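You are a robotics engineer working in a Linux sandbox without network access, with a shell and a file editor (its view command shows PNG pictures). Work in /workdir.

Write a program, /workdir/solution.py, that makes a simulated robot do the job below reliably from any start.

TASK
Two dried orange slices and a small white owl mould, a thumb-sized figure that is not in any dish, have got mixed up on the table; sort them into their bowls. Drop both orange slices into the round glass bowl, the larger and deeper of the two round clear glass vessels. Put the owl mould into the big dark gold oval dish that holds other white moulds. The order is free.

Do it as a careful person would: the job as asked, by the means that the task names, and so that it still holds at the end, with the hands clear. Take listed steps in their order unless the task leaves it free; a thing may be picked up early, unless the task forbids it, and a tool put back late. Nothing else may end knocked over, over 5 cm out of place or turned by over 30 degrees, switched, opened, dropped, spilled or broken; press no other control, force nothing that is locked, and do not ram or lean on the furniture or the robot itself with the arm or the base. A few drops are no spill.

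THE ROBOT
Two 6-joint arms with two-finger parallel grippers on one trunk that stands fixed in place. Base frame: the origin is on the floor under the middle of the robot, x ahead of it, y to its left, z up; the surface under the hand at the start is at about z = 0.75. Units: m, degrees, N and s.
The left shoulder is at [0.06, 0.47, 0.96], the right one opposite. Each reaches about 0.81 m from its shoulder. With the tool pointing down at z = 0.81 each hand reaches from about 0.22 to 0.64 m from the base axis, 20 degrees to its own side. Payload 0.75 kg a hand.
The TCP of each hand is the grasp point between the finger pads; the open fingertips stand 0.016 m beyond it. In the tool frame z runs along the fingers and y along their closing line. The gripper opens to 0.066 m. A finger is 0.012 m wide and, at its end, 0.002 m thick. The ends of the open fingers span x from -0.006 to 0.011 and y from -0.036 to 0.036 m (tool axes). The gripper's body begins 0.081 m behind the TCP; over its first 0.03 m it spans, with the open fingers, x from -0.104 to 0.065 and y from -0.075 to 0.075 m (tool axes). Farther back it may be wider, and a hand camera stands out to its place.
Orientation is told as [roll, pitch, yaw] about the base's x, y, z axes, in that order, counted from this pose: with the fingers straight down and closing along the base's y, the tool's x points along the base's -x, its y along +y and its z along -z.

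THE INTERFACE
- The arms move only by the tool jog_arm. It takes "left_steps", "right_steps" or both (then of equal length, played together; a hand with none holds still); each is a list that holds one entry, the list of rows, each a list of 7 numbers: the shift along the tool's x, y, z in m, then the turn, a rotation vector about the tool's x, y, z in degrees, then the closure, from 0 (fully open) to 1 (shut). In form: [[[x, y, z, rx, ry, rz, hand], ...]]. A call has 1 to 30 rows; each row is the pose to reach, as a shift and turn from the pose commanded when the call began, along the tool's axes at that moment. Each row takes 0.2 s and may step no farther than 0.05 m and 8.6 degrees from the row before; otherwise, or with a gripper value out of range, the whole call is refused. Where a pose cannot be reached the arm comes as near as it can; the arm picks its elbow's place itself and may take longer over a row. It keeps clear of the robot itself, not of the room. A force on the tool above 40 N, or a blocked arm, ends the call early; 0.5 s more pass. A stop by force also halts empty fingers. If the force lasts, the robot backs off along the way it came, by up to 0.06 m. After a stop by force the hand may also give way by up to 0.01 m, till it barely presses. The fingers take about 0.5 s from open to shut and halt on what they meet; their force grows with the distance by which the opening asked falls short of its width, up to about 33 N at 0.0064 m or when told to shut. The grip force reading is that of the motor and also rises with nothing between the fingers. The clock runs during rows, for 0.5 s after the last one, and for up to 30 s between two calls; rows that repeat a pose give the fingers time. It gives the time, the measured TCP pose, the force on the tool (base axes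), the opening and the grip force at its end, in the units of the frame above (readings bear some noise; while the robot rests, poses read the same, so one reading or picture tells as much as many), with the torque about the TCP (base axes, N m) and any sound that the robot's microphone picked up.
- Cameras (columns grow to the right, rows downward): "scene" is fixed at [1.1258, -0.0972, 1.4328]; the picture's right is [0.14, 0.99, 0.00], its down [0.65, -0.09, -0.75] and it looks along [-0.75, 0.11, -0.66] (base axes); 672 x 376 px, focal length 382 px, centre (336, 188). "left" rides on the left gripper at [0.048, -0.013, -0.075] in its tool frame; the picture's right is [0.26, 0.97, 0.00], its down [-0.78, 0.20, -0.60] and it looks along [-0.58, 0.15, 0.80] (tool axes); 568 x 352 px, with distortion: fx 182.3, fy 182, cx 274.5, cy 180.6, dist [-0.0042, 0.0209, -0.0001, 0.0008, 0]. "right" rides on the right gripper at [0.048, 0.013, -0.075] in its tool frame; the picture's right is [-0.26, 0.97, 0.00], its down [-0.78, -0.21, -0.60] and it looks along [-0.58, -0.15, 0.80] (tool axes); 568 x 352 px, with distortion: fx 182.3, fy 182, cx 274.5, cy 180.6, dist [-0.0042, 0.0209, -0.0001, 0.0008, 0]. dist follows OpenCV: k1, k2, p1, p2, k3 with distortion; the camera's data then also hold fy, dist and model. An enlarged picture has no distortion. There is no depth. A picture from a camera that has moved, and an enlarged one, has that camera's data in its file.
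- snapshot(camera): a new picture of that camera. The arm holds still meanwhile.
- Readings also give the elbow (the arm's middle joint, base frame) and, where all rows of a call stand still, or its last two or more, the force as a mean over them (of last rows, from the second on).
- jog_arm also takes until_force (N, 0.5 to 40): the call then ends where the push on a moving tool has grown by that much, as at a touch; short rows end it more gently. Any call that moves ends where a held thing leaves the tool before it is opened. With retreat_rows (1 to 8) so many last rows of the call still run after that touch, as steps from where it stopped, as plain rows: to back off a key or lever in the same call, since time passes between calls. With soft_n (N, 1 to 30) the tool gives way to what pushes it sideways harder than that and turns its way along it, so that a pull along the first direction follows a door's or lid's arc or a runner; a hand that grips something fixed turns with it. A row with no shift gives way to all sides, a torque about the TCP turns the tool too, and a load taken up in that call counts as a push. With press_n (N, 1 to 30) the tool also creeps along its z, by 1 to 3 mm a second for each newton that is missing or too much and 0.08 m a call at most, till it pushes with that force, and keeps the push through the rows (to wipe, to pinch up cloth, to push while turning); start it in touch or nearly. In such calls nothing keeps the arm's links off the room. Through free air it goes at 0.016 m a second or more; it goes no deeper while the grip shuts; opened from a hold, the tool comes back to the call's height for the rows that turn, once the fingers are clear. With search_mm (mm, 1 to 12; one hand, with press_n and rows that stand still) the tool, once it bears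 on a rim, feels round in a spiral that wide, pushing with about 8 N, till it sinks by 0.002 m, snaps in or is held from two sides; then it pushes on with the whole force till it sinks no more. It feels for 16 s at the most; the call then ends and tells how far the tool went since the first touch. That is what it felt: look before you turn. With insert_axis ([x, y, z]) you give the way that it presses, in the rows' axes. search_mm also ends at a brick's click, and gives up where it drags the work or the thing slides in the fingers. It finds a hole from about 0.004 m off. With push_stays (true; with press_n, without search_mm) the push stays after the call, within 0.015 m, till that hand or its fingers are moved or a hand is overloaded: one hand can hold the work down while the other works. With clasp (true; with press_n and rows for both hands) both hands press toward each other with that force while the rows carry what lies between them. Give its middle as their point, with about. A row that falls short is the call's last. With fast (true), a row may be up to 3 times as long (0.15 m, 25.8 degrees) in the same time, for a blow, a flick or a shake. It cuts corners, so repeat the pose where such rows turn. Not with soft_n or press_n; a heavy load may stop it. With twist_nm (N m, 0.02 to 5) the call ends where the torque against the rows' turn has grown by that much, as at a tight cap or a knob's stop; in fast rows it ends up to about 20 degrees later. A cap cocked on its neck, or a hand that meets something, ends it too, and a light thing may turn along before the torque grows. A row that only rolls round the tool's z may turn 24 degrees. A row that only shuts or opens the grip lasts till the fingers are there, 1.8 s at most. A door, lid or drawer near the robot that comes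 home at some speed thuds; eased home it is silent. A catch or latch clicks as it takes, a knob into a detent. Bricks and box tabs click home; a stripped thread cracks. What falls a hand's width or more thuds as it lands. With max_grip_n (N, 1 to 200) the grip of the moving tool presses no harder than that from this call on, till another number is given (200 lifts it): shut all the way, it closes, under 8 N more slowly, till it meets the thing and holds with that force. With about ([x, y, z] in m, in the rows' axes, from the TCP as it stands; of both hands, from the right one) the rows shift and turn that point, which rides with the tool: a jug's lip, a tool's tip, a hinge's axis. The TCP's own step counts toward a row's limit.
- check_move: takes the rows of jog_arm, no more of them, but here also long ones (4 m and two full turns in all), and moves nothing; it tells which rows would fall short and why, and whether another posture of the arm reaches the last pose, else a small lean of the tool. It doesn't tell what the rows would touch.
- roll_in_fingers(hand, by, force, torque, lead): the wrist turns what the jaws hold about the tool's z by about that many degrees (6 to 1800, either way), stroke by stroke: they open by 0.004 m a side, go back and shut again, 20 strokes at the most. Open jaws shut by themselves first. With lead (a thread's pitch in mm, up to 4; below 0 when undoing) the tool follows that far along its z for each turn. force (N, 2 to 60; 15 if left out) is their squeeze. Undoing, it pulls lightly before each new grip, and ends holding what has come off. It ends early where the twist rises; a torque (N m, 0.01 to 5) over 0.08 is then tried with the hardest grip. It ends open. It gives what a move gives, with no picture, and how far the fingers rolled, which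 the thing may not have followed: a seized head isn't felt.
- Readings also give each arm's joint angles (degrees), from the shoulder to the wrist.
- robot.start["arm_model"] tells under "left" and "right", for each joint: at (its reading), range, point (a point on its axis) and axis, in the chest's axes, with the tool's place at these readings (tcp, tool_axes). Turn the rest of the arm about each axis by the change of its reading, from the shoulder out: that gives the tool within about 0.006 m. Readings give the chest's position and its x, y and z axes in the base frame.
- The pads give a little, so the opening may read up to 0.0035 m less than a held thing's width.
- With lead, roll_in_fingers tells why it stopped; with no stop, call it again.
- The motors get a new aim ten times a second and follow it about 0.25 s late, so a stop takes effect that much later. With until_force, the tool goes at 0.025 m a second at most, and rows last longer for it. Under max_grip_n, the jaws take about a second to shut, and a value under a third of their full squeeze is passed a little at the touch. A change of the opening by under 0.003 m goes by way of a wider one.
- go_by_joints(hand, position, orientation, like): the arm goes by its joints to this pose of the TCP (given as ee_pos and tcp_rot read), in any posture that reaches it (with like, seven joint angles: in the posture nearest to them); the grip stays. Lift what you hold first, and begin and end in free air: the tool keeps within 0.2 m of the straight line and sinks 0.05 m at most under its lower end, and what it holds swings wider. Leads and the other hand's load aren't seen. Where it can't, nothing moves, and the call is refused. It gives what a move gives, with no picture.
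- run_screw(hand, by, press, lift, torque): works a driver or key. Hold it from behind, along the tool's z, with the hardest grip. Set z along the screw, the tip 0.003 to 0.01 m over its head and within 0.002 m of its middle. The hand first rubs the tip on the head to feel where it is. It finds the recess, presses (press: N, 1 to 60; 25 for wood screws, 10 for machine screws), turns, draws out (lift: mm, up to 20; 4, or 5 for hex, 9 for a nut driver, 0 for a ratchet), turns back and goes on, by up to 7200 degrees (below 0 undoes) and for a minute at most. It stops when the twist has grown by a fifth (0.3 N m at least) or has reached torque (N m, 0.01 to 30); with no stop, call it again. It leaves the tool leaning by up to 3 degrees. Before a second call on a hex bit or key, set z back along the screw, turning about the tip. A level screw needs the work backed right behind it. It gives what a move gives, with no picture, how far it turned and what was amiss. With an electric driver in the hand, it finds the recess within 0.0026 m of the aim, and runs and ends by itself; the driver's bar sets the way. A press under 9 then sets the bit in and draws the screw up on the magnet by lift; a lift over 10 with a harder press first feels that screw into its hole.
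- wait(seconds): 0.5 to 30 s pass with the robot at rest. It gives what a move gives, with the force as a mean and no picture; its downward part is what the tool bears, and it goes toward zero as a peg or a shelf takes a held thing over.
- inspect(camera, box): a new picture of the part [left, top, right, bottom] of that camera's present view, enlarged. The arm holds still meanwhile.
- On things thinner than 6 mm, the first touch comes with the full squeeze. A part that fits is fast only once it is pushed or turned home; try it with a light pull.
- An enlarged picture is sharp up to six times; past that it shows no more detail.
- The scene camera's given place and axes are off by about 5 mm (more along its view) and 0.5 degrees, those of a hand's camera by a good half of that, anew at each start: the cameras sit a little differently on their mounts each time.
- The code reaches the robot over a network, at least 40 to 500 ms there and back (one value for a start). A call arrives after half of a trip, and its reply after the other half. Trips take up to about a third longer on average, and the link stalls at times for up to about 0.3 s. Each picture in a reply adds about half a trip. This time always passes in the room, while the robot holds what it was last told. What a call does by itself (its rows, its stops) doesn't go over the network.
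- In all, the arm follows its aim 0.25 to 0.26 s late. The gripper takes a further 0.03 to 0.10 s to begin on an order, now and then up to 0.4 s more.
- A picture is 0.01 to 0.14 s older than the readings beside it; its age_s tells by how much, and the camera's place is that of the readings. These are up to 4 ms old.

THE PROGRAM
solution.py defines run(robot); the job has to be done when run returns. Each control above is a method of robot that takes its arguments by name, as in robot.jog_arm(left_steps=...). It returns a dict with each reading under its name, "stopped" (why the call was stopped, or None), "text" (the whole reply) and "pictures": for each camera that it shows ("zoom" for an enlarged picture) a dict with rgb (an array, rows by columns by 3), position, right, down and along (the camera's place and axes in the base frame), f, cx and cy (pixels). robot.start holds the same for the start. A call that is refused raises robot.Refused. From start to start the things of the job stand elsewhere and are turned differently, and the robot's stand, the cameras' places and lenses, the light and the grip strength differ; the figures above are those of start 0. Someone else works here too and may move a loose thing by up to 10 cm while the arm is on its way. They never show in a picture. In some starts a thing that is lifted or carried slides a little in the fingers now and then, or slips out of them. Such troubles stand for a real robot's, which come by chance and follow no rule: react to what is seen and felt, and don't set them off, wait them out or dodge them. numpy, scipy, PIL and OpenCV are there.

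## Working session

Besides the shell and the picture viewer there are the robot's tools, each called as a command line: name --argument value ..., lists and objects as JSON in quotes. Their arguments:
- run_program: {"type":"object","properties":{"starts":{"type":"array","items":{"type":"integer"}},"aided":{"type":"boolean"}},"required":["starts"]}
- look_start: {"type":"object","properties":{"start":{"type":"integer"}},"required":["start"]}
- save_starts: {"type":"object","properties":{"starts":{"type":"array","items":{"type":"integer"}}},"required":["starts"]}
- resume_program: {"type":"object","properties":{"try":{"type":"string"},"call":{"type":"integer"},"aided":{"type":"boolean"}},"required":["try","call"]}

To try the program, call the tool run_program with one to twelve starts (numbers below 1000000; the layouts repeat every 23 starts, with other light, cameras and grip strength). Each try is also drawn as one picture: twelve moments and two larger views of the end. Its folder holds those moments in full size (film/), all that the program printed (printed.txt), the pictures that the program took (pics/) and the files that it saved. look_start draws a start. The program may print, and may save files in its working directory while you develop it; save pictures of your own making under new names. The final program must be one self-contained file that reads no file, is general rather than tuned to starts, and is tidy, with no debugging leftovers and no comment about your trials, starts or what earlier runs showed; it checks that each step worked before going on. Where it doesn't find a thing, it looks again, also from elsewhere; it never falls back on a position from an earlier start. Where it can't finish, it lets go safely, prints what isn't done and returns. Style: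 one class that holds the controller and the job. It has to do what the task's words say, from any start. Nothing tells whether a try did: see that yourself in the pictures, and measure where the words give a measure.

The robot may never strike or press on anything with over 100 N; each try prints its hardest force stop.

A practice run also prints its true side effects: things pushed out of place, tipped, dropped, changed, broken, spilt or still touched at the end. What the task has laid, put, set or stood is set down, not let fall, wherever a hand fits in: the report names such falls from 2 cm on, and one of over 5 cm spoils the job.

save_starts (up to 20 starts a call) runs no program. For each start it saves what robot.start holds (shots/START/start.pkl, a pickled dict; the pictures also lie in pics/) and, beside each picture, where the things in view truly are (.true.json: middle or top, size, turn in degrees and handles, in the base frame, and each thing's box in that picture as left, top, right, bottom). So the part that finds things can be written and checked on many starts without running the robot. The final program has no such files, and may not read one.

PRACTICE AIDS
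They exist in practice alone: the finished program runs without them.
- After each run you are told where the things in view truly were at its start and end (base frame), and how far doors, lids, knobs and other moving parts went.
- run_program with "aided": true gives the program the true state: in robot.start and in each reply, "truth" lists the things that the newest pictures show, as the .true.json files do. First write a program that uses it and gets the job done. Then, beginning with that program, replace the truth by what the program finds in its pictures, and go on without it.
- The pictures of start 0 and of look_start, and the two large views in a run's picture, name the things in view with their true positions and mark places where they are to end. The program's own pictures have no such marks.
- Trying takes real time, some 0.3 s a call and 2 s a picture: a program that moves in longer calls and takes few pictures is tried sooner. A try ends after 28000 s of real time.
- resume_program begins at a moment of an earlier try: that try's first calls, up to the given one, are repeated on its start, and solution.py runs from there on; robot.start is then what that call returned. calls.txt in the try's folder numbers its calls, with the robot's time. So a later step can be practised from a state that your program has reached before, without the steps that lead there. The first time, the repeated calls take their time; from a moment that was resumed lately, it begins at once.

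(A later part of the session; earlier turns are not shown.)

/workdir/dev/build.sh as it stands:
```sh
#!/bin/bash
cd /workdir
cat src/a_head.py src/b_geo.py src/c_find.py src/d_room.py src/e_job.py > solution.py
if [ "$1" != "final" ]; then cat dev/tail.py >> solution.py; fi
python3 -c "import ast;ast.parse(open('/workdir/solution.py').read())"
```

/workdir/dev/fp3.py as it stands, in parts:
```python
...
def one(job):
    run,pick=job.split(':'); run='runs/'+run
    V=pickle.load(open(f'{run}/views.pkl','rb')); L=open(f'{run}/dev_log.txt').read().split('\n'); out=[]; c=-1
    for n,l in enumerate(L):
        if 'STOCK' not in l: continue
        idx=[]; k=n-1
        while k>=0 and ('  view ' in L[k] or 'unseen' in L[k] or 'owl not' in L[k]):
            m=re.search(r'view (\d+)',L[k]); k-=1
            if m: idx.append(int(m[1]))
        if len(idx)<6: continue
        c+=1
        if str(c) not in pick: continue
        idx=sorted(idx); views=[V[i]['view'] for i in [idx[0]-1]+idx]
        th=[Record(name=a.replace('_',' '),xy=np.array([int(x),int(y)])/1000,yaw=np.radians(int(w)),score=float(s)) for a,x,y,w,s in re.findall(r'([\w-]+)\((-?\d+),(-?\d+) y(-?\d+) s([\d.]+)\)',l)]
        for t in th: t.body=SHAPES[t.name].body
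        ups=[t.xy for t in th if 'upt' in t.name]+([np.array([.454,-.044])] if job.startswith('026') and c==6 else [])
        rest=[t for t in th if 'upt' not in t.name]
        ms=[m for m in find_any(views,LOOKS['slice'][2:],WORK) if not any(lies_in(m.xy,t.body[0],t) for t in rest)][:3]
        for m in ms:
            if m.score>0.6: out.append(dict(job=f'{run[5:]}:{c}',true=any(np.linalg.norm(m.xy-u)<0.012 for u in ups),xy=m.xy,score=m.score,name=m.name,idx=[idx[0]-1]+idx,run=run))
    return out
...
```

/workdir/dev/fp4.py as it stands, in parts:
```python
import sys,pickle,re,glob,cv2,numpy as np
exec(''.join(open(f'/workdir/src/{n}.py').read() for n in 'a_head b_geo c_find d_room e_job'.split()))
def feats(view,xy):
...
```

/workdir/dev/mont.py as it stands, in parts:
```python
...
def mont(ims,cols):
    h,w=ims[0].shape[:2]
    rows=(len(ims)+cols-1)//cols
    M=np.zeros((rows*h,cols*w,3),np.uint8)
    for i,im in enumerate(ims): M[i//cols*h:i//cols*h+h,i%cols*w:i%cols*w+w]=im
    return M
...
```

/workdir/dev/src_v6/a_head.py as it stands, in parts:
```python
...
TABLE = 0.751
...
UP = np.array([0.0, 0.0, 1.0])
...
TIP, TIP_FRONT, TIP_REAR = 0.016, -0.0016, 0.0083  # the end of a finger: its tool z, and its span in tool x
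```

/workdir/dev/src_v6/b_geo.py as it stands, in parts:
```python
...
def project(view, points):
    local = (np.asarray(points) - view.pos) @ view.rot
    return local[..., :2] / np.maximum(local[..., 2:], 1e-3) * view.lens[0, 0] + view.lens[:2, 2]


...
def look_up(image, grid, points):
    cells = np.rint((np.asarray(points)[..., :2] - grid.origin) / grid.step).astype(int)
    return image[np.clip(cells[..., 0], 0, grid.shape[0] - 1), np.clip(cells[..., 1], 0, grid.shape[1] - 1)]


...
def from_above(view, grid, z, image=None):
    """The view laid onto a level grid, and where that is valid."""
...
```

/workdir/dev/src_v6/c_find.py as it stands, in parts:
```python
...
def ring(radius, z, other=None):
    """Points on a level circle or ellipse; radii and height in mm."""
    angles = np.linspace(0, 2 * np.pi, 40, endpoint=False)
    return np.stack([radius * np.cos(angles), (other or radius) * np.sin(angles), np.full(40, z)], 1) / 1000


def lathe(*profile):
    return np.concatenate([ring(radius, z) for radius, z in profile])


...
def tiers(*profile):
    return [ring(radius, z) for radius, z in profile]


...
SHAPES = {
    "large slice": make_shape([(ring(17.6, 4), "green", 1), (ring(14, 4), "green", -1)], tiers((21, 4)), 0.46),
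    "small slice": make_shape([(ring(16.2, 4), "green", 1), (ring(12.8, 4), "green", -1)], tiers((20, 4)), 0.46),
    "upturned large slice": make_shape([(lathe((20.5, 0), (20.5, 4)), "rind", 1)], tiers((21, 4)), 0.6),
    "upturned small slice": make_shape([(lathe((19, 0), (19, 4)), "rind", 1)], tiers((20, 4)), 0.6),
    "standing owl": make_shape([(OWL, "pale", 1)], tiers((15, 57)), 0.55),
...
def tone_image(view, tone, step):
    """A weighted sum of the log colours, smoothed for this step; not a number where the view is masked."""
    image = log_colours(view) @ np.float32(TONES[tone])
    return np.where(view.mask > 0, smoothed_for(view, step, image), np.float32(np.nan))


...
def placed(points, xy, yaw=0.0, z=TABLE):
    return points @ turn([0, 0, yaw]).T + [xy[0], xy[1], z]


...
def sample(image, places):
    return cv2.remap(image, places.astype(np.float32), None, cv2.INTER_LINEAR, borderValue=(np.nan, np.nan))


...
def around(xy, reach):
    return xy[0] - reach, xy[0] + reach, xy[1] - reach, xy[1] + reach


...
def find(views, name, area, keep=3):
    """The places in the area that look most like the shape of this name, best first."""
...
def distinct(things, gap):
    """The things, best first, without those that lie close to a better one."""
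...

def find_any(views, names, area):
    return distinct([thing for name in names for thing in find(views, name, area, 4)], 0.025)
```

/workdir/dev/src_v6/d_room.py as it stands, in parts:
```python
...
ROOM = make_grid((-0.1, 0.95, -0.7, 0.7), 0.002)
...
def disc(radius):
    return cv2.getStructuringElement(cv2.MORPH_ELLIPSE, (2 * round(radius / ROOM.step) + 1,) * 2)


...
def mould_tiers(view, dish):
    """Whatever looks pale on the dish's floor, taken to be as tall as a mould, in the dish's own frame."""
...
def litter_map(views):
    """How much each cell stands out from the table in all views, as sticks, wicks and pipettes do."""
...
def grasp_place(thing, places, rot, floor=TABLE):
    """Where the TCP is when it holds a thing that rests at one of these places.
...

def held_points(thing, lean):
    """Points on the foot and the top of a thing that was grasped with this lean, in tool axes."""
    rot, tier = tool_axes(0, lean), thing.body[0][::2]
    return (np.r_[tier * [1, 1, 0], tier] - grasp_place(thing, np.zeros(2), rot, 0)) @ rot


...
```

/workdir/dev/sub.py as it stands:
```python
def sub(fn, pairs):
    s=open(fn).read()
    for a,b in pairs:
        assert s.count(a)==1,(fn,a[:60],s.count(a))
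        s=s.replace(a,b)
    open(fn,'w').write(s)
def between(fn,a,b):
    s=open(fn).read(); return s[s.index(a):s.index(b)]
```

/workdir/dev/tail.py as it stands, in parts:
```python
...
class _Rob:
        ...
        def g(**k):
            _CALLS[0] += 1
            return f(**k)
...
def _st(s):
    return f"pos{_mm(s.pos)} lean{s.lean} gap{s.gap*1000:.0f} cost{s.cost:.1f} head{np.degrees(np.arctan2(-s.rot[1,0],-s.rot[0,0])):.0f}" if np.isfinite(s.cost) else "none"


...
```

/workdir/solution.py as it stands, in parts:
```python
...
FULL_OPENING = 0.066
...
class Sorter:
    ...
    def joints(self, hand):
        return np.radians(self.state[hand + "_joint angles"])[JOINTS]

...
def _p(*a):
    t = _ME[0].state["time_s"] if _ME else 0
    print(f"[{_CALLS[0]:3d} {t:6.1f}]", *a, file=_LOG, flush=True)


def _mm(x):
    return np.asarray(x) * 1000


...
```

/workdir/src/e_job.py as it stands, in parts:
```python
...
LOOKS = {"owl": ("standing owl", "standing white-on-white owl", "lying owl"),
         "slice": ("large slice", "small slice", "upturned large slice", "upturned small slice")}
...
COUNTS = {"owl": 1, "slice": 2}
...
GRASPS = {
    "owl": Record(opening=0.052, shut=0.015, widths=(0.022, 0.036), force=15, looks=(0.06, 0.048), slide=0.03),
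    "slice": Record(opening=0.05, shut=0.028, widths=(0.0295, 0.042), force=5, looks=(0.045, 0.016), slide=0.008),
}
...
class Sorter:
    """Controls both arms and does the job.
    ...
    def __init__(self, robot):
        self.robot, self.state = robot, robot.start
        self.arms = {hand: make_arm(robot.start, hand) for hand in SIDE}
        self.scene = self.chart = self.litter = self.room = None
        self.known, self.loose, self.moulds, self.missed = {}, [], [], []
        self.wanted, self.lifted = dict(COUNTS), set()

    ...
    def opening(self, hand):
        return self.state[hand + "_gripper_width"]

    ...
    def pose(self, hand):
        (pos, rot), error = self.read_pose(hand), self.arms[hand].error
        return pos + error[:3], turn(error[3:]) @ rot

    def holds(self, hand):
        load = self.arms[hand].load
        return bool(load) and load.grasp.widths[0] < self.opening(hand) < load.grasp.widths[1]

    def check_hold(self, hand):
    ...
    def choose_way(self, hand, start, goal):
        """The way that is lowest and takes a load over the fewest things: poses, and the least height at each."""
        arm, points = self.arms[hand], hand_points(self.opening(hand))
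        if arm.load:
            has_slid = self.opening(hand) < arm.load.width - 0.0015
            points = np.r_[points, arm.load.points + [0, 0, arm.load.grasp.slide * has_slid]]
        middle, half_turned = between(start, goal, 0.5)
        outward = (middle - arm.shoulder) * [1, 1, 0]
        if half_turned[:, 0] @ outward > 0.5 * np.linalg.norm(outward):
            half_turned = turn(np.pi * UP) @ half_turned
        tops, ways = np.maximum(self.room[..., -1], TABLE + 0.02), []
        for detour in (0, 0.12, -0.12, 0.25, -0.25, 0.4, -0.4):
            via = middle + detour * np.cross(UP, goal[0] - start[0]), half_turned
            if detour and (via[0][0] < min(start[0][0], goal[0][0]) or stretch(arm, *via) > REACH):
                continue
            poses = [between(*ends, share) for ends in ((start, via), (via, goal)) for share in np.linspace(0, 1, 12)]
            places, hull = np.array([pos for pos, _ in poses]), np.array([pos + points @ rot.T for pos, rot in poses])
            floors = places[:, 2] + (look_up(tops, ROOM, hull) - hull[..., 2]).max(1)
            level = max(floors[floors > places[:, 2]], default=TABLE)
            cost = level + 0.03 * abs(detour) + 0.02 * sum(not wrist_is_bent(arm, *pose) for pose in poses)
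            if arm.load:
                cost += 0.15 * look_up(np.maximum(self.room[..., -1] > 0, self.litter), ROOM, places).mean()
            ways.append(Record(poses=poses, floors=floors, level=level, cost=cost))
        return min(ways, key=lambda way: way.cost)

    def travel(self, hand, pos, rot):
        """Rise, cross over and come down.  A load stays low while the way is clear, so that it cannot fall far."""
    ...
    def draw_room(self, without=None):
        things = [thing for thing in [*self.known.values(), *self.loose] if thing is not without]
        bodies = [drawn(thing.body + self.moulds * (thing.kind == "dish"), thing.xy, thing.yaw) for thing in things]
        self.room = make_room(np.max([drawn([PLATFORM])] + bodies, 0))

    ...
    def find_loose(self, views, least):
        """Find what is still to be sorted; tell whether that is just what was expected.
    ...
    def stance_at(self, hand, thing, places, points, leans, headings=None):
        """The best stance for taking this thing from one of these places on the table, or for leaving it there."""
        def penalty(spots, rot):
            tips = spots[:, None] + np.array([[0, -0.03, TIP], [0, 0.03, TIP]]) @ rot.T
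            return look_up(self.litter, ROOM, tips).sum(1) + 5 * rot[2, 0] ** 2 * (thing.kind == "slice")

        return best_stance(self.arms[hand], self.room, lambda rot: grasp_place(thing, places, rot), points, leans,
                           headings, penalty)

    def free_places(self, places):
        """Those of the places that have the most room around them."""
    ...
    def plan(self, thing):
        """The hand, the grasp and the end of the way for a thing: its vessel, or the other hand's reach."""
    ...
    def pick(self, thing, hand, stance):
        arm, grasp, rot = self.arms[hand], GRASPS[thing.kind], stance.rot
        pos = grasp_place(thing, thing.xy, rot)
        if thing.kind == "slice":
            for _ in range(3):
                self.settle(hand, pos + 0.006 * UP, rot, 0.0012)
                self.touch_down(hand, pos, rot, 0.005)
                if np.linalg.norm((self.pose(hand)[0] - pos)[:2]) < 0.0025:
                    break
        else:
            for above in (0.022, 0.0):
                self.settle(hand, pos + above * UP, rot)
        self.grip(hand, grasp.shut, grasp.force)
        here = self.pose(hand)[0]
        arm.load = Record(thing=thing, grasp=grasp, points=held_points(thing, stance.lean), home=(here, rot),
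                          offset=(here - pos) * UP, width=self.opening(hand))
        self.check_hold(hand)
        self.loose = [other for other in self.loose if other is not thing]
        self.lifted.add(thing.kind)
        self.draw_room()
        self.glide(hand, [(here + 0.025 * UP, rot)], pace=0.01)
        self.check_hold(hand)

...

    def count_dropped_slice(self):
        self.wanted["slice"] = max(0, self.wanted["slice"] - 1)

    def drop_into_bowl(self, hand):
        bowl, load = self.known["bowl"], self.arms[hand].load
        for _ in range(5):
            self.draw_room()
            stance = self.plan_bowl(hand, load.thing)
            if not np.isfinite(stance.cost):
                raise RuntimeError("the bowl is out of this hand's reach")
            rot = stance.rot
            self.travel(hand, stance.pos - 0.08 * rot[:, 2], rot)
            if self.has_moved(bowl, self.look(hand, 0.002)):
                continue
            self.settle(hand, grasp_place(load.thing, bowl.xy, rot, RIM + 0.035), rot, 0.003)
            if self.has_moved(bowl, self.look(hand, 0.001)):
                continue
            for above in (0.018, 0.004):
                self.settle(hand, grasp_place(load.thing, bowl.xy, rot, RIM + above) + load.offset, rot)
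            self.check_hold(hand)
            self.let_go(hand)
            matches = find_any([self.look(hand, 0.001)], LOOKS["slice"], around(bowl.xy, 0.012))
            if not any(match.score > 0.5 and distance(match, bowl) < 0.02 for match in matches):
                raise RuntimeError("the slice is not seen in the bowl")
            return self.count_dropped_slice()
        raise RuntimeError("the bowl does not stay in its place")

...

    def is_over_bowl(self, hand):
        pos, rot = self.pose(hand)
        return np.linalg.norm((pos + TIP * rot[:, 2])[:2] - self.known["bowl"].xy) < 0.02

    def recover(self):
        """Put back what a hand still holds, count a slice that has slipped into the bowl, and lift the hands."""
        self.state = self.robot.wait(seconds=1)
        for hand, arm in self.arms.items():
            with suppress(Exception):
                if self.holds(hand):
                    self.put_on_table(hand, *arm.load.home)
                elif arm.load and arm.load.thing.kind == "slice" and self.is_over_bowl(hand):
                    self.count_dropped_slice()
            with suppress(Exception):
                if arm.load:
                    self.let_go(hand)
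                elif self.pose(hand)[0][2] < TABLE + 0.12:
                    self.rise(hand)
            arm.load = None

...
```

```bash
cd /workdir; grep -h DROPPED runs/0{17,18,19,24,25,26}*/dev_log.txt | grep "DROPPED upt" | cut -c1-170
python3 - <<'E'
exec(open('dev/sub.py').read())
sub('src/c_find.py',[('"rind", 1)], tiers((21, 4)), 0.6)','"rind", 1)], tiers((21, 4)), 0.75)'),
('"rind", 1)], tiers((20, 4)), 0.6)','"rind", 1)], tiers((20, 4)), 0.75)'),
('''def find_any(views, names, area):
    return distinct([thing for name in names for thing in find(views, name, area, 4)], 0.025)''',
'''def is_plain_rind(view, xy):
    """Whether a spot is evenly redder than what lies around it on all sides, as the back of a slice is."""
    image = tone_image(view, "rind", 0.004)
    inside, outside = (sample(image, project(view, placed(points, xy))[None])
                       for points in (lathe((5, 4), (12, 4)), ring(27, 2)))
    low, high = np.percentile(inside, [20, 80])
    return low - np.percentile(np.nan_to_num(outside, nan=9), 80) > max(0.2, 2.5 * (high - low))


def find_any(views, names, area):
    found = [thing for name in names for thing in find(views, name, area, 4)]
    for thing in found:
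        if "upturned" in thing.name and thing.score > 0.5 and any(is_plain_rind(view, thing.xy) for view in views):
            thing.score *= 1.75
    return distinct(found, 0.025)''')])
sub('src/d_room.py',[('''def held_points(thing, lean):''','''def finger_ends(pos, rot):
    """Where the two open fingers come down, for one TCP position or many."""
    return pos[..., None, :] + np.array([[0, -0.028, TIP], [0, 0.028, TIP]]) @ rot.T


def held_points(thing, lean):''')])
sub('src/e_job.py',[
('''        self.known, self.loose, self.moulds, self.missed = {}, [], [], []
''','''        self.known, self.loose, self.moulds, self.missed, self.tried = {}, [], [], [], []
'''),
('''        load = self.arms[hand].load
        return bool(load) and load.grasp.widths[0] < self.opening(hand) < load.grasp.widths[1]
''','''        load, squeezes = self.arms[hand].load, self.state[hand + "_gripper_force"] > 1
        return bool(load) and squeezes and load.grasp.widths[0] < self.opening(hand) < load.grasp.widths[1]
'''),
('''        """The best stance for taking this thing from one of these places on the table, or for leaving it there."""
        def penalty(spots, rot):
            tips = spots[:, None] + np.array([[0, -0.03, TIP], [0, 0.03, TIP]]) @ rot.T
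            return look_up(self.litter, ROOM, tips).sum(1) + 5 * rot[2, 0] ** 2 * (thing.kind == "slice")
''','''        """The best stance for taking this thing from one of these places on the table, or for leaving it there.

        The fingers keep off litter, and off the spots where they have already tried to grasp."""
        def penalty(spots, rot):
            ends = finger_ends(spots, rot)
            again = sum(np.exp(-((ends - end)[..., :2] ** 2).sum(-1) / 0.012 ** 2) for end in self.tried)
            snags = (look_up(self.litter, ROOM, ends) + again).sum(1)
            return 1.5 * snags + 5 * rot[2, 0] ** 2 * (thing.kind == "slice")
'''),
('''        pos = grasp_place(thing, thing.xy, rot)
        if thing.kind == "slice":
''','''        pos = grasp_place(thing, thing.xy, rot)
        self.tried += list(finger_ends(pos, rot))
        if thing.kind == "slice":
'''),
('''    def count_dropped_slice(self):
        self.wanted["slice"] = max(0, self.wanted["slice"] - 1)

''',''),
('''            return self.count_dropped_slice()
''','''            self.wanted["slice"] = max(0, self.wanted["slice"] - 1)
            return
'''),
('''    def is_over_bowl(self, hand):
        pos, rot = self.pose(hand)
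        return np.linalg.norm((pos + TIP * rot[:, 2])[:2] - self.known["bowl"].xy) < 0.02

''',''),
('''        """Put back what a hand still holds, count a slice that has slipped into the bowl, and lift the hands."""''','''        """Put back what a hand still holds, and lift the hands."""'''),
('''                elif arm.load and arm.load.thing.kind == "slice" and self.is_over_bowl(hand):
                    self.count_dropped_slice()
''',''),
])
E
cat > dev/off.py <<'E'
"""offline: a Sorter in the state of a logged survey"""
import sys,pickle,re,glob,cv2,numpy as np,os
SRC=os.environ.get('SRC','/workdir/src')
exec(''.join(open(f'{SRC}/{n}.py').read() for n in 'a_head b_geo c_find d_room e_job'.split()))
np.set_printoptions(precision=0,suppress=True,linewidth=200)
START=pickle.load(open('/workdir/shots/0/start.pkl','rb'))
def surveys(run):
    V=pickle.load(open(f'{run}/views.pkl','rb')); L=open(f'{run}/dev_log.txt').read().split('\n')
    for n,l in enumerate(L):
        if 'STOCK' not in l: continue
        idx=[]; k=n-1
        while k>=0 and ('  view ' in L[k] or 'unseen' in L[k] or 'owl not' in L[k]):
            m=re.search(r'view (\d+)',L[k]); k-=1
            if m: idx.append(int(m[1]))
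        if len(idx)<6: continue
        idx=sorted(idx); views=[V[i]['view'] for i in [idx[0]-1]+idx]
        th=[Record(name=a.replace('_',' '),xy=np.array([int(x),int(y)])/1000,yaw=np.radians(int(w)),score=float(s)) for a,x,y,w,s in re.findall(r'([\w-]+)\((-?\d+),(-?\d+) y(-?\d+) s([\d.]+)\)',l)]
        for t in th: t.body=SHAPES[t.name].body; t.kind=t.name.split()[-1]
        s=Sorter(Record(start=dict(START)))
        s.known={t.name:t for t in th if t.kind not in COUNTS}; s.loose=[t for t in th if t.kind in COUNTS]
        s.moulds=mould_tiers(views[0],s.known['dish']); s.litter=litter_map(views); s.draw_room()
        yield s,views
def st(s): return f"lean{s.lean} gap{s.gap*1000:.0f} cost{s.cost:.1f} head{np.degrees(np.arctan2(-s.rot[1,0],-s.rot[0,0])):.0f}"
E
cat > dev/t1.py <<'E'
exec(open('/workdir/dev/off.py').read())
for k,(s,views) in enumerate(surveys('runs/026_start66')):
    if k in (2,6):
        s.wanted={'owl':0,'slice':1}; s.find_loose(views,0.75); t=s.loose[0]; print(k,t.name,t.xy*1000,t.score)
        for _ in range(5):
            p=s.plan(t); print('  ',p.hand,p.relay,st(p.grasp)); s.tried+=list(finger_ends(p.grasp.pos,p.grasp.rot))
V=pickle.load(open('runs/026_start66/views.pkl','rb'))
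for i,xy in [(39,(446,-62)),(40,(447,-62)),(41,(447,-62)),(59,(446,-62)),(61,(447,-58)),(69,(453,-45)),(70,(452,-45)),(71,(452,-44))]:
    m=find_any([V[i]['view']],LOOKS['slice'],around(np.array(xy)/1000,0.012))[0]; print(i,m.name,m.xy*1000,'%.2f'%m.score)
E
python3 dev/t1.py
```

```text
[184  327.1]   DROPPED upturned_small_slice(403,-315 y0 s1.15)
[198  339.8]   DROPPED upturned_small_slice(291,-155 y0 s1.10)
[101  183.1]   DROPPED upturned_large_slice(499,-229 y0 s1.21)
[165  271.3]   DROPPED upturned_large_slice(511,-205 y0 s1.24)
[105  190.7]   DROPPED upturned_large_slice(449,-226 y0 s1.25)
[134  238.7]   DROPPED upturned_large_slice(309,-210 y0 s1.12)
[249  412.9]   DROPPED upturned_large_slice(503,-223 y0 s1.16)
2 upturned large slice [447. -64.] 1.4745900598178616
   right False lean6 gap16 cost2.7 head114
   right False lean24 gap16 cost4.4 head84
   right False lean18 gap12 cost5.8 head136
   right False lean18 gap16 cost7.3 head91
   right False lean18 gap12 cost8.9 head136
6 upturned large slice [454. -44.] 1.2103497845674651
   right False lean18 gap12 cost4.0 head107
   right False lean12 gap16 cost5.8 head129
   right False lean24 gap9 cost7.7 head92
   right False lean12 gap16 cost9.1 head129
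   right False lean24 gap6 cost11.0 head84
39 upturned large slice [446. -62.] 1.42
40 upturned large slice [446. -62.] 0.81
41 upturned large slice [446. -62.] 0.81
59 upturned large slice [446. -62.] 1.47
61 upturned small slice [446. -59.] 1.26
69 upturned large slice [453. -45.] 1.40
70 upturned large slice [452. -45.] 1.38
71 upturned large slice [452. -44.] 0.76
```

```bash
cd /workdir; rm -rf dev/srcB; cp -r src dev/srcB; python3 - <<'E'
exec(open('dev/sub.py').read())
sub('dev/srcB/e_job.py',[('min(start[0][0], goal[0][0])','min(start[0][0], goal[0][0], 0.28)')])
E
cat > dev/t2.py <<'E'
exec(open('/workdir/dev/off.py').read())
cv2.setNumThreads(1)
out=[]; ims=[]
for run in sorted(glob.glob('runs/02[45]_*')):
    s,views=next(surveys(run)); s.loose=[t for t in s.loose if t.kind=='slice']
    top=from_above(views[0],ROOM,TABLE+0.003)[0][:,:,::-1].copy()
    for t in list(s.loose):
        p=s.plan(t); arm=s.arms[p.hand]
        s.state[p.hand+'_gripper_width']=0.034
        arm.load=Record(thing=t,grasp=GRASPS['slice'],points=held_points(t,p.grasp.lean),width=0.034)
        s.loose=[o for o in s.loose if o is not t]; s.draw_room()
        start=(p.grasp.pos+0.025*UP,p.grasp.rot); got=[]
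        s.pose=lambda h: start; s.glide=lambda h,poses,**k: got.extend(poses); s.check_hold=lambda h: 0
        s.travel(p.hand,p.end.pos-0.08*p.end.rot[:,2],p.end.rot); arm.load=None
        P=np.array([start[0]]+[g[0] for g in got]); seg=np.linalg.norm(np.diff(P,axis=0),axis=1); c=np.r_[0,np.cumsum(seg)]
        Q=np.stack([np.interp(np.arange(0,c[-1],0.005),c,a) for a in P.T],1)
        bowl=s.known['bowl'].xy; away=np.linalg.norm(Q[:,:2]-bowl,axis=1)>0.06
        h=Q[:,2]-TIP-TABLE; clutter=look_up(cv2.dilate(np.maximum(s.room[...,-1]>0,s.litter).astype(np.float32),disc(0.01)),ROOM,Q)
        out.append([c[-1]*1000,(h*away).sum()*5,(clutter*away).sum()*5,((h>0.06)*away).sum()*5])
        for q,hh in zip(Q,h): cv2.circle(top,tuple(np.rint((q[:2]-ROOM.origin)/ROOM.step).astype(int)[::-1].tolist()),1,(0,255,0) if hh<0.06 else (255,255,0),-1)
    ims.append(top[135:345,170:430])
print(SRC,'length, height*len, over clutter, high:',np.round(np.mean(out,0),1).tolist())
sys.path.insert(0,'dev'); from mont import mont
cv2.imwrite(sys.argv[1],mont(ims,5))
E
(python3 dev/t2.py dev/a.png &  SRC=/workdir/dev/srcB python3 dev/t2.py dev/b.png; wait)
```

```text
/workdir/src length, height*len, over clutter, high: [314.8, 16.9, 99.5, 121.7]
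/workdir/dev/srcB length, height*len, over clutter, high: [322.0, 17.1, 89.5, 118.8]
```

View /workdir/dev/b.png

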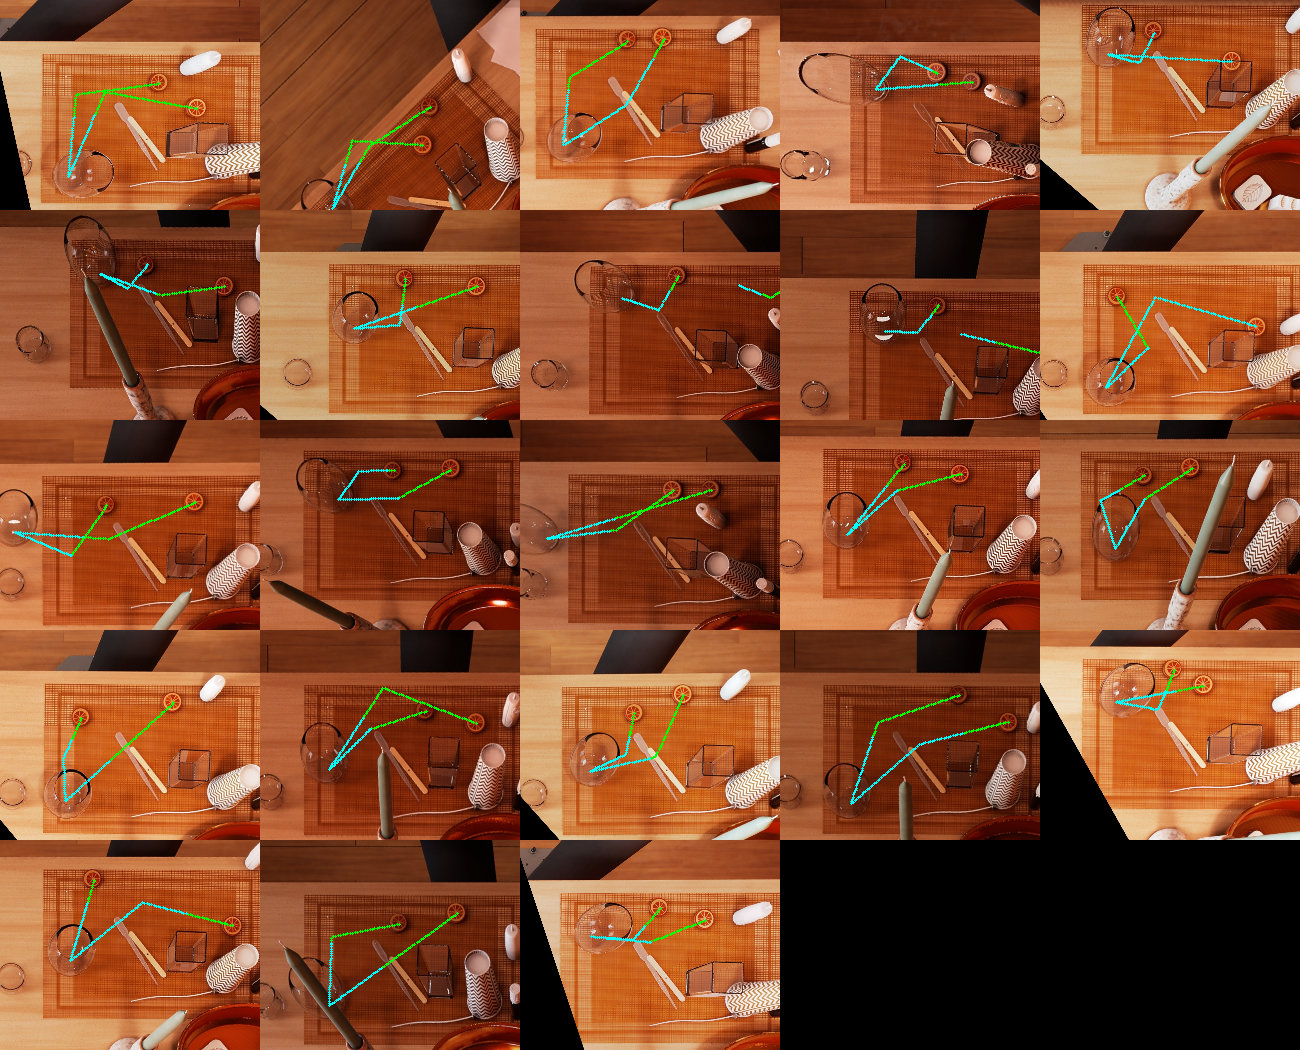

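```bash
cd /workdir; cat dev/tail_drop.py; cat > dev/tail_slip.py <<'E'

# test only: let go of each slice once, somewhere on its way to the bowl
_DONE = [0]; _old_send = Sorter.send


def _send(self, hand, aims, **options):
    arm = self.arms[hand]
    if arm.load and arm.load.thing.kind == "slice" and len(aims) > 12 and _DONE[0] < 2:
        _DONE[0] += 1
        rng = np.random.default_rng(int(abs(self.joints(hand)[0]) * 1e5))
        cut = int(len(aims) * rng.uniform(0.35, 0.75))
        _old_send(self, hand, aims[:cut])
        _p("  TEST DROP at", _mm(self.pose(hand)[0]))
        closure = arm.closure; arm.closure = 1 - 0.046 / FULL_OPENING
        _old_send(self, hand, aims[cut:cut + 2])
        arm.closure = closure
        _old_send(self, hand, [arm.aim] * 6)
        raise RuntimeError("test drop")
    return _old_send(self, hand, aims, **options)


Sorter.send = _send
E
dev/build.sh; cat dev/tail_slip.py >> solution.py; python3 -c "import solution"
```

```text
# dev only: let the owl go in mid carry, once, to exercise the recovery
_send = Sorter.send; _DONE = []


def _drop_send(self, hand, aims, **k):
    arm = self.arms[hand]
    if arm.load and arm.load.thing.kind == "owl" and len(aims) > 12 and not _DONE:
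        _DONE.append(1)
        share = 0.25 + 0.4 * ((self.pose(hand)[0][0] * 1e4) % 1)
        cut = int(share * len(aims))
        _send(self, hand, aims[:cut], **k)
        _p("  FORCED DROP at", _mm(self.pose(hand)[0]))
        arm.closure = 0.3
        _send(self, hand, aims[cut:cut + 4], **k)
        raise RuntimeError("forced drop")
    return _send(self, hand, aims, **k)


Sorter.send = _drop_send
```

run_program --starts '[66,47,49,50,55,60,63,68]'

```text
start 66: the program ran to its end; ended at 599 s after 337 calls; force stops 0; side effects: none; picture: runs/027_start66/film.png
truly, at the start (base frame, m): owl mould middle [0.213, 0.147, 0.778], turned 98.0 degrees; oval dish middle [0.617, 0.134, 0.77], turned -100.0 degrees; dried orange slice middle [0.342, 0.105, 0.753], turned -177.0 degrees; round glass bowl middle [0.409, -0.223, 0.787], turned -42.0 degrees; dried orange slice middle [0.247, -0.177, 0.753], turned -42.0 degrees; pipette middle [0.394, -0.088, 0.758], turned 33.0 degrees; paper cup middle [0.442, 0.089, 0.796], turned 108.0 degrees; fragrance bottle cap middle [0.467, 0.154, 0.806], turned -98.0 degrees; wooden wick holder middle [0.398, -0.065, 0.752], turned 38.0 degrees; place mat middle [0.377, -0.051, 0.751], turned -90.0 degrees; square glass middle [0.41, 0.0, 0.78], turned -93.0 degrees; fragrance bottle middle [0.467, 0.154, 0.78], turned -98.0 degrees; taper candle middle [0.613, -0.103, 0.962], turned -90.0 degrees; long candle wick middle [0.482, -0.016, 0.757], turned -85.0 degrees; tealight glass middle [0.453, -0.34, 0.764], turned -90.0 degrees; paper towel middle [0.321, 0.344, 0.751], its own corners [[0.212, 0.233, 0.754], [0.428, 0.231, 0.753], [0.43, 0.455, 0.757], [0.214, 0.458, 0.754]], 100%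 lying open
truly, at the end (base frame, m): owl mould middle [0.619, 0.188, 0.779], turned -146.0 degrees; oval dish middle [0.617, 0.134, 0.77], turned -100.0 degrees; dried orange slice middle [0.417, -0.216, 0.761], turned -164.0 degrees; round glass bowl middle [0.412, -0.22, 0.787], turned -42.0 degrees; paper towel middle [0.321, 0.344, 0.751], its own corners [[0.212, 0.233, 0.754], [0.428, 0.231, 0.753], [0.43, 0.455, 0.757], [0.214, 0.458, 0.754]], 100% lying open; paper towel middle [0.331, 0.355, 0.75], its own corners [[0.271, 0.212, 0.75], [0.477, 0.302, 0.75], [0.391, 0.499, 0.752], [0.185, 0.409, 0.748]], 100% lying open; pipette middle [0.398, -0.085, 0.758], turned 32.0 degrees; fragrance bottle cap middle [0.47, 0.157, 0.806], turned -98.0 degrees; paper cup middle [0.445, 0.092, 0.796], turned 108.0 degrees; fragrance bottle middle [0.47, 0.157, 0.78], turned -98.0 degrees; place mat middle [0.381, -0.046, 0.751], turned -90.0 degrees; tealight glass middle [0.453, -0.34, 0.764], turned -90.0 degrees
Looking again: the right arm was stopped: stopped in row 4 (right hand): the held thing left the tool; the commanded pose is now the measured one
Looking again: test drop
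Looking again: the right arm was stopped: stopped in row 10 (right hand): the held thing left the tool; the commanded pose is now the measured one
Looking again: the right arm was stopped: stopped in row 6 (right hand): the held thing left the tool; the commanded pose is now the measured one

start 47: the program ran to its end; ended at 486 s after 234 calls; force stops 0; side effects: orange slice on the floor; picture: runs/027_start47/film.png
truly, at the start (base frame, m): owl mould middle [0.32, 0.044, 0.779], turned -65.0 degrees; oval dish middle [0.589, 0.283, 0.77], turned -55.0 degrees; dried orange slice middle [0.461, -0.041, 0.753], turned -137.0 degrees; round glass bowl middle [0.611, -0.209, 0.787], turned 141.0 degrees; dried orange slice middle [0.385, -0.028, 0.753], turned 78.0 degrees; fragrance bottle cap middle [0.469, 0.191, 0.806], turned -53.0 degrees; fragrance bottle middle [0.469, 0.191, 0.78], turned -53.0 degrees; paper cup middle [0.497, 0.128, 0.796], turned 153.0 degrees; paper towel middle [0.231, 0.223, 0.751], its own corners [[0.233, 0.068, 0.754], [0.387, 0.219, 0.753], [0.229, 0.378, 0.757], [0.075, 0.228, 0.754]], 100% lying open; paper towel middle [0.23, 0.238, 0.75], its own corners [[0.289, 0.094, 0.75], [0.371, 0.303, 0.75], [0.171, 0.382, 0.752], [0.089, 0.173, 0.748]], 100% lying open; square glass middle [0.537, 0.042, 0.78], turned -48.0 degrees; place mat middle [0.55, -0.017, 0.751], turned -45.0 degrees; long candle wick middle [0.6, 0.082, 0.757], turned -40.0 degrees; pipette middle [0.588, -0.031, 0.758], turned 78.0 degrees; small block mould middle [0.609, 0.289, 0.765], turned 31.0 degrees; wooden wick holder middle [0.575, -0.012, 0.752], turned 83.0 degrees
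truly, at the end (base frame, m): owl mould middle [0.541, 0.338, 0.779], turned -39.0 degrees; oval dish middle [0.589, 0.283, 0.77], turned -55.0 degrees; dried orange slice middle [0.587, -0.569, 0.002], turned -115.0 degrees; round glass bowl middle [0.613, -0.211, 0.787], turned 141.0 degrees; dried orange slice middle [0.61, -0.214, 0.757], turned 39.0 degrees; paper towel middle [0.23, 0.238, 0.75], its own corners [[0.289, 0.094, 0.75], [0.371, 0.303, 0.75], [0.171, 0.382, 0.752], [0.089, 0.173, 0.748]], 100% lying open; paper towel middle [0.231, 0.223, 0.751], its own corners [[0.233, 0.068, 0.754], [0.387, 0.219, 0.753], [0.229, 0.378, 0.757], [0.075, 0.228, 0.754]], 100% lying open; place mat middle [0.001, 0.494, 0.751], turned -45.0 degrees; fragrance bottle cap middle [0.471, 0.19, 0.806], turned -53.0 degrees; fragrance bottle middle [0.471, 0.19, 0.78], turned -53.0 degrees; chocolate bar mould middle [0.346, 0.499, 0.753], turned -25.0 degrees
Looking again: test drop
Looking again: test drop
Not done: 1 slice not seen to go into the bowl.

start 49: the program ran to its end; ended at 517 s after 250 calls; force stops 0; side effects: pipette was pushed out of place; picture: runs/027_start49/film.png
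truly, at the start (base frame, m): owl mould middle [0.368, 0.112, 0.779], turned 96.0 degrees; oval dish middle [0.667, 0.184, 0.77], turned -100.0 degrees; dried orange slice middle [0.313, -0.047, 0.753], turned 62.0 degrees; round glass bowl middle [0.345, -0.172, 0.787], turned 160.0 degrees; dried orange slice middle [0.331, 0.024, 0.753], turned -132.0 degrees; pipette middle [0.444, -0.038, 0.758], turned 33.0 degrees; paper cup middle [0.492, 0.139, 0.796], turned 108.0 degrees; place mat middle [0.427, -0.001, 0.751], turned -90.0 degrees; wooden wick holder middle [0.448, -0.015, 0.752], turned 38.0 degrees; fragrance bottle cap middle [0.517, 0.204, 0.806], turned -98.0 degrees; square glass middle [0.46, 0.05, 0.78], turned -93.0 degrees; taper candle middle [0.663, -0.053, 0.962], turned -90.0 degrees; fragrance bottle middle [0.517, 0.204, 0.78], turned -98.0 degrees; tealight glass middle [0.503, -0.29, 0.764], turned -90.0 degrees; long candle wick middle [0.532, 0.034, 0.757], turned -85.0 degrees; paper towel middle [0.371, 0.394, 0.751], its own corners [[0.262, 0.283, 0.754], [0.478, 0.281, 0.753], [0.48, 0.505, 0.757], [0.264, 0.508, 0.754]], 100% lying open
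truly, at the end (base frame, m): owl mould middle [0.635, 0.22, 0.779], turned 123.0 degrees; oval dish middle [0.667, 0.184, 0.77], turned -100.0 degrees; dried orange slice middle [0.338, -0.169, 0.757], turned 37.0 degrees; round glass bowl middle [0.339, -0.168, 0.787], turned 159.0 degrees; dried orange slice middle [0.342, -0.159, 0.761], turned -147.0 degrees; paper towel middle [0.371, 0.394, 0.751], its own corners [[0.262, 0.283, 0.754], [0.478, 0.281, 0.753], [0.48, 0.505, 0.757], [0.264, 0.508, 0.754]], 100% lying open; paper towel middle [0.381, 0.405, 0.75], its own corners [[0.321, 0.262, 0.75], [0.527, 0.352, 0.75], [0.441, 0.549, 0.752], [0.235, 0.459, 0.748]], 100% lying open
Looking again: test drop
Looking again: test drop

start 50: the program ran to its end; ended at 594 s after 298 calls; force stops 0; side effects: none; picture: runs/027_start50/film.png
truly, at the start (base frame, m): owl mould middle [0.221, 0.149, 0.779], turned -122.0 degrees; oval dish middle [0.567, 0.134, 0.77], turned -100.0 degrees; dried orange slice middle [0.292, 0.024, 0.753], turned 173.0 degrees; round glass bowl middle [0.276, -0.228, 0.787], turned -83.0 degrees; dried orange slice middle [0.23, -0.133, 0.753], turned -99.0 degrees; paper cup middle [0.392, 0.089, 0.796], turned 108.0 degrees; fragrance bottle cap middle [0.417, 0.154, 0.806], turned -98.0 degrees; fragrance bottle middle [0.417, 0.154, 0.78], turned -98.0 degrees; taper candle middle [0.563, -0.103, 0.962], turned -90.0 degrees; square glass middle [0.359, 0.0, 0.78], turned -93.0 degrees; long candle wick middle [0.432, -0.016, 0.757], turned -85.0 degrees; place mat middle [0.327, -0.051, 0.751], turned -90.0 degrees; pipette middle [0.344, -0.088, 0.758], turned 33.0 degrees; wooden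 wick holder middle [0.348, -0.065, 0.752], turned 38.0 degrees; tealight glass middle [0.403, -0.34, 0.764], turned -90.0 degrees; leaf mould middle [0.558, 0.065, 0.755], turned -50.0 degrees
truly, at the end (base frame, m): owl mould middle [0.531, 0.17, 0.779], turned -141.0 degrees; oval dish middle [0.567, 0.134, 0.77], turned -100.0 degrees; dried orange slice middle [0.272, -0.221, 0.757], turned 146.0 degrees; round glass bowl middle [0.269, -0.222, 0.787], turned -83.0 degrees; dried orange slice middle [0.268, -0.222, 0.761], turned -178.0 degrees; paper towel middle [0.271, 0.344, 0.751], its own corners [[0.162, 0.233, 0.754], [0.378, 0.231, 0.753], [0.38, 0.456, 0.757], [0.164, 0.458, 0.754]], 100% lying open; paper towel middle [0.281, 0.355, 0.75], its own corners [[0.221, 0.212, 0.75], [0.427, 0.302, 0.75], [0.341, 0.499, 0.752], [0.135, 0.409, 0.748]], 100% lying open; fragrance bottle cap middle [0.413, 0.159, 0.806], turned -99.0 degrees; pipette middle [0.338, -0.082, 0.758], turned 33.0 degrees; paper cup middle [0.387, 0.095, 0.796], turned 107.0 degrees; fragrance bottle middle [0.413, 0.159, 0.78], turned -99.0 degrees; tealight glass middle [0.403, -0.34, 0.764], turned -90.0 degrees; place mat middle [0.321, -0.043, 0.751], turned -91.0 degrees; wooden wick holder middle [0.343, -0.06, 0.752], turned 38.0 degrees; square glass middle [0.354, 0.006, 0.78], turned -93.0 degrees
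Looking again: test drop
Looking again: test drop

start 55: the program ran to its end; ended at 850 s after 416 calls; force stops 0; side effects: none; picture: runs/027_start55/film.png
truly, at the start (base frame, m): owl mould middle [0.405, 0.134, 0.779], turned 97.0 degrees; oval dish middle [0.667, 0.134, 0.77], turned -100.0 degrees; dried orange slice middle [0.403, 0.07, 0.753], turned 11.0 degrees; round glass bowl middle [0.523, -0.234, 0.787], turned -163.0 degrees; dried orange slice middle [0.342, -0.21, 0.753], turned 58.0 degrees; pipette middle [0.444, -0.088, 0.758], turned 33.0 degrees; taper candle middle [0.663, -0.103, 0.962], turned -90.0 degrees; wooden wick holder middle [0.448, -0.065, 0.752], turned 38.0 degrees; tealight glass middle [0.503, -0.34, 0.764], turned -90.0 degrees; place mat middle [0.427, -0.051, 0.751], turned -90.0 degrees; square glass middle [0.46, 0.0, 0.78], turned -93.0 degrees; paper cup middle [0.492, 0.089, 0.796], turned 108.0 degrees; fragrance bottle cap middle [0.517, 0.154, 0.806], turned -98.0 degrees; long candle wick middle [0.532, -0.016, 0.757], turned -85.0 degrees; fragrance bottle middle [0.517, 0.154, 0.78], turned -98.0 degrees; candlestick middle [0.663, -0.103, 0.818], turned -60.0 degrees
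truly, at the end (base frame, m): owl mould middle [0.65, 0.188, 0.779], turned 113.0 degrees; oval dish middle [0.667, 0.134, 0.77], turned -100.0 degrees; dried orange slice middle [0.524, -0.243, 0.761], turned 56.0 degrees; round glass bowl middle [0.526, -0.237, 0.787], turned -163.0 degrees; dried orange slice middle [0.523, -0.24, 0.757], turned 127.0 degrees; paper towel middle [0.371, 0.344, 0.751], its own corners [[0.262, 0.233, 0.754], [0.478, 0.231, 0.753], [0.48, 0.456, 0.757], [0.264, 0.458, 0.754]], 100% lying open; paper towel middle [0.381, 0.355, 0.75], its own corners [[0.321, 0.212, 0.75], [0.527, 0.302, 0.75], [0.441, 0.499, 0.752], [0.235, 0.409, 0.748]], 100% lying open; pipette middle [0.447, -0.091, 0.758], turned 33.0 degrees
Looking again: the slice is not between the fingers
Looking again: the right arm was stopped: stopped in row 9 (right hand): the held thing left the tool; the commanded pose is now the measured one
Looking again: test drop
Looking again: the slice is not between the fingers
Looking again: the right arm was stopped: stopped in row 5 (right hand): the held thing left the tool; the commanded pose is now the measured one
Looking again: the right arm was stopped: stopped in row 4 (right hand): the held thing left the tool; the commanded pose is now the measured one
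Not done: 1 slice not seen to go into the bowl.

start 60: the program ran to its end; ended at 509 s after 304 calls; force stops 0; side effects: pipette was pushed out of place; picture: runs/027_start60/film.png
truly, at the start (base frame, m): owl mould middle [0.313, 0.076, 0.779], turned -145.0 degrees; oval dish middle [0.617, 0.134, 0.77], turned -100.0 degrees; dried orange slice middle [0.263, -0.055, 0.753], turned 106.0 degrees; round glass bowl middle [0.423, -0.208, 0.787], turned 102.0 degrees; dried orange slice middle [0.279, -0.149, 0.753], turned 152.0 degrees; paper cup middle [0.442, 0.089, 0.796], turned 108.0 degrees; fragrance bottle cap middle [0.467, 0.154, 0.806], turned -98.0 degrees; square glass middle [0.41, 0.0, 0.78], turned -93.0 degrees; fragrance bottle middle [0.467, 0.154, 0.78], turned -98.0 degrees; place mat middle [0.377, -0.051, 0.751], turned -90.0 degrees; long candle wick middle [0.482, -0.016, 0.757], turned -85.0 degrees; wooden wick holder middle [0.398, -0.065, 0.752], turned 38.0 degrees; taper candle middle [0.613, -0.103, 0.962], turned -90.0 degrees; pipette middle [0.394, -0.088, 0.758], turned 33.0 degrees; leaf mould middle [0.608, 0.065, 0.755], turned -50.0 degrees; paper towel middle [0.321, 0.344, 0.751], its own corners [[0.212, 0.233, 0.754], [0.428, 0.231, 0.753], [0.43, 0.456, 0.757], [0.214, 0.458, 0.754]], 100% lying open
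truly, at the end (base frame, m): owl mould middle [0.585, 0.177, 0.779], turned -159.0 degrees; oval dish middle [0.617, 0.134, 0.77], turned -100.0 degrees; dried orange slice middle [0.427, -0.197, 0.757], turned 22.0 degrees; round glass bowl middle [0.427, -0.197, 0.787], turned 101.0 degrees; dried orange slice middle [0.426, -0.197, 0.761], turned 170.0 degrees; paper towel middle [0.321, 0.344, 0.751], its own corners [[0.212, 0.233, 0.754], [0.428, 0.231, 0.753], [0.43, 0.456, 0.757], [0.214, 0.458, 0.754]], 100% lying open; paper towel middle [0.331, 0.355, 0.75], its own corners [[0.271, 0.212, 0.75], [0.477, 0.302, 0.75], [0.391, 0.499, 0.752], [0.185, 0.409, 0.748]], 100% lying open; pipette middle [0.405, -0.076, 0.758], turned 15.0 degrees; fragrance bottle cap middle [0.474, 0.165, 0.806], turned -98.0 degrees; paper cup middle [0.447, 0.099, 0.796], turned 108.0 degrees; place mat middle [0.383, -0.038, 0.751], turned -91.0 degrees; tealight glass middle [0.453, -0.34, 0.764], turned -90.0 degrees
Looking again: test drop
Looking again: test drop

start 63: the program ran to its end; ended at 625 s after 300 calls; force stops 0; side effects: none; picture: runs/027_start63/film.png
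truly, at the start (base frame, m): owl mould middle [0.293, 0.059, 0.779], turned -158.0 degrees; oval dish middle [0.667, 0.134, 0.77], turned -100.0 degrees; dried orange slice middle [0.296, -0.033, 0.753], turned -13.0 degrees; round glass bowl middle [0.447, -0.225, 0.787], turned 124.0 degrees; dried orange slice middle [0.332, -0.131, 0.753], turned -160.0 degrees; pipette middle [0.444, -0.088, 0.758], turned 33.0 degrees; place mat middle [0.427, -0.051, 0.751], turned -90.0 degrees; wooden wick holder middle [0.448, -0.065, 0.752], turned 38.0 degrees; square glass middle [0.46, 0.0, 0.78], turned -93.0 degrees; taper candle middle [0.663, -0.103, 0.962], turned -90.0 degrees; paper cup middle [0.492, 0.089, 0.796], turned 108.0 degrees; fragrance bottle cap middle [0.517, 0.154, 0.806], turned -98.0 degrees; long candle wick middle [0.532, -0.016, 0.757], turned -85.0 degrees; fragrance bottle middle [0.517, 0.154, 0.78], turned -98.0 degrees; tealight glass middle [0.503, -0.34, 0.764], turned -90.0 degrees; paper towel middle [0.371, 0.344, 0.751], its own corners [[0.262, 0.233, 0.754], [0.478, 0.231, 0.753], [0.48, 0.455, 0.757], [0.264, 0.458, 0.754]], 100% lying open
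truly, at the end (base frame, m): owl mould middle [0.648, 0.196, 0.779], turned -110.0 degrees; oval dish middle [0.667, 0.134, 0.77], turned -100.0 degrees; dried orange slice middle [0.448, -0.215, 0.761], turned -130.0 degrees; round glass bowl middle [0.444, -0.221, 0.787], turned 124.0 degrees; dried orange slice middle [0.444, -0.224, 0.757], turned -134.0 degrees; paper towel middle [0.371, 0.344, 0.751], its own corners [[0.262, 0.233, 0.754], [0.478, 0.231, 0.753], [0.48, 0.455, 0.757], [0.264, 0.458, 0.754]], 100% lying open; paper towel middle [0.381, 0.355, 0.75], its own corners [[0.321, 0.212, 0.75], [0.527, 0.302, 0.75], [0.441, 0.499, 0.752], [0.235, 0.409, 0.748]], 100% lying open; pipette middle [0.446, -0.084, 0.758], turned 32.0 degrees
Looking again: test drop
Looking again: test drop

start 68: the program ran to its end; ended at 613 s after 305 calls; force stops 0; side effects: none; picture: runs/027_start68/film.png
truly, at the start (base frame, m): owl mould middle [0.328, 0.084, 0.779], turned 117.0 degrees; oval dish middle [0.667, 0.134, 0.77], turned -100.0 degrees; dried orange slice middle [0.331, 0.01, 0.753], turned -176.0 degrees; round glass bowl middle [0.362, -0.218, 0.787], turned -84.0 degrees; dried orange slice middle [0.307, -0.081, 0.753], turned -88.0 degrees; paper cup middle [0.492, 0.089, 0.796], turned 108.0 degrees; fragrance bottle cap middle [0.517, 0.154, 0.806], turned -98.0 degrees; fragrance bottle middle [0.517, 0.154, 0.78], turned -98.0 degrees; pipette middle [0.444, -0.088, 0.758], turned 33.0 degrees; square glass middle [0.459, 0.0, 0.78], turned -93.0 degrees; paper towel middle [0.371, 0.344, 0.751], its own corners [[0.262, 0.233, 0.754], [0.478, 0.231, 0.753], [0.48, 0.455, 0.757], [0.264, 0.458,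 0.754]], 100% lying open; place mat middle [0.427, -0.051, 0.751], turned -90.0 degrees; wooden wick holder middle [0.448, -0.065, 0.752], turned 38.0 degrees; paper towel middle [0.381, 0.355, 0.75], its own corners [[0.321, 0.212, 0.75], [0.527, 0.302, 0.75], [0.441, 0.499, 0.752], [0.235, 0.409, 0.748]], 100% lying open; taper candle middle [0.663, -0.103, 0.962], turned -90.0 degrees; long candle wick middle [0.532, -0.016, 0.757], turned -85.0 degrees
truly, at the end (base frame, m): owl mould middle [0.647, 0.169, 0.779], turned 158.0 degrees; oval dish middle [0.667, 0.134, 0.77], turned -100.0 degrees; dried orange slice middle [0.353, -0.21, 0.757], turned 162.0 degrees; round glass bowl middle [0.353, -0.21, 0.787], turned -85.0 degrees; dried orange slice middle [0.36, -0.203, 0.761], turned -135.0 degrees; paper towel middle [0.371, 0.344, 0.751], its own corners [[0.262, 0.233, 0.754], [0.478, 0.231, 0.753], [0.48, 0.455, 0.757], [0.264, 0.458, 0.754]], 100% lying open; paper towel middle [0.381, 0.355, 0.75], its own corners [[0.321, 0.212, 0.75], [0.527, 0.302, 0.75], [0.441, 0.499, 0.752], [0.235, 0.409, 0.748]], 100% lying open; pipette middle [0.445, -0.075, 0.758], turned 33.0 degrees
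Looking again: test drop
Looking again: test drop
```

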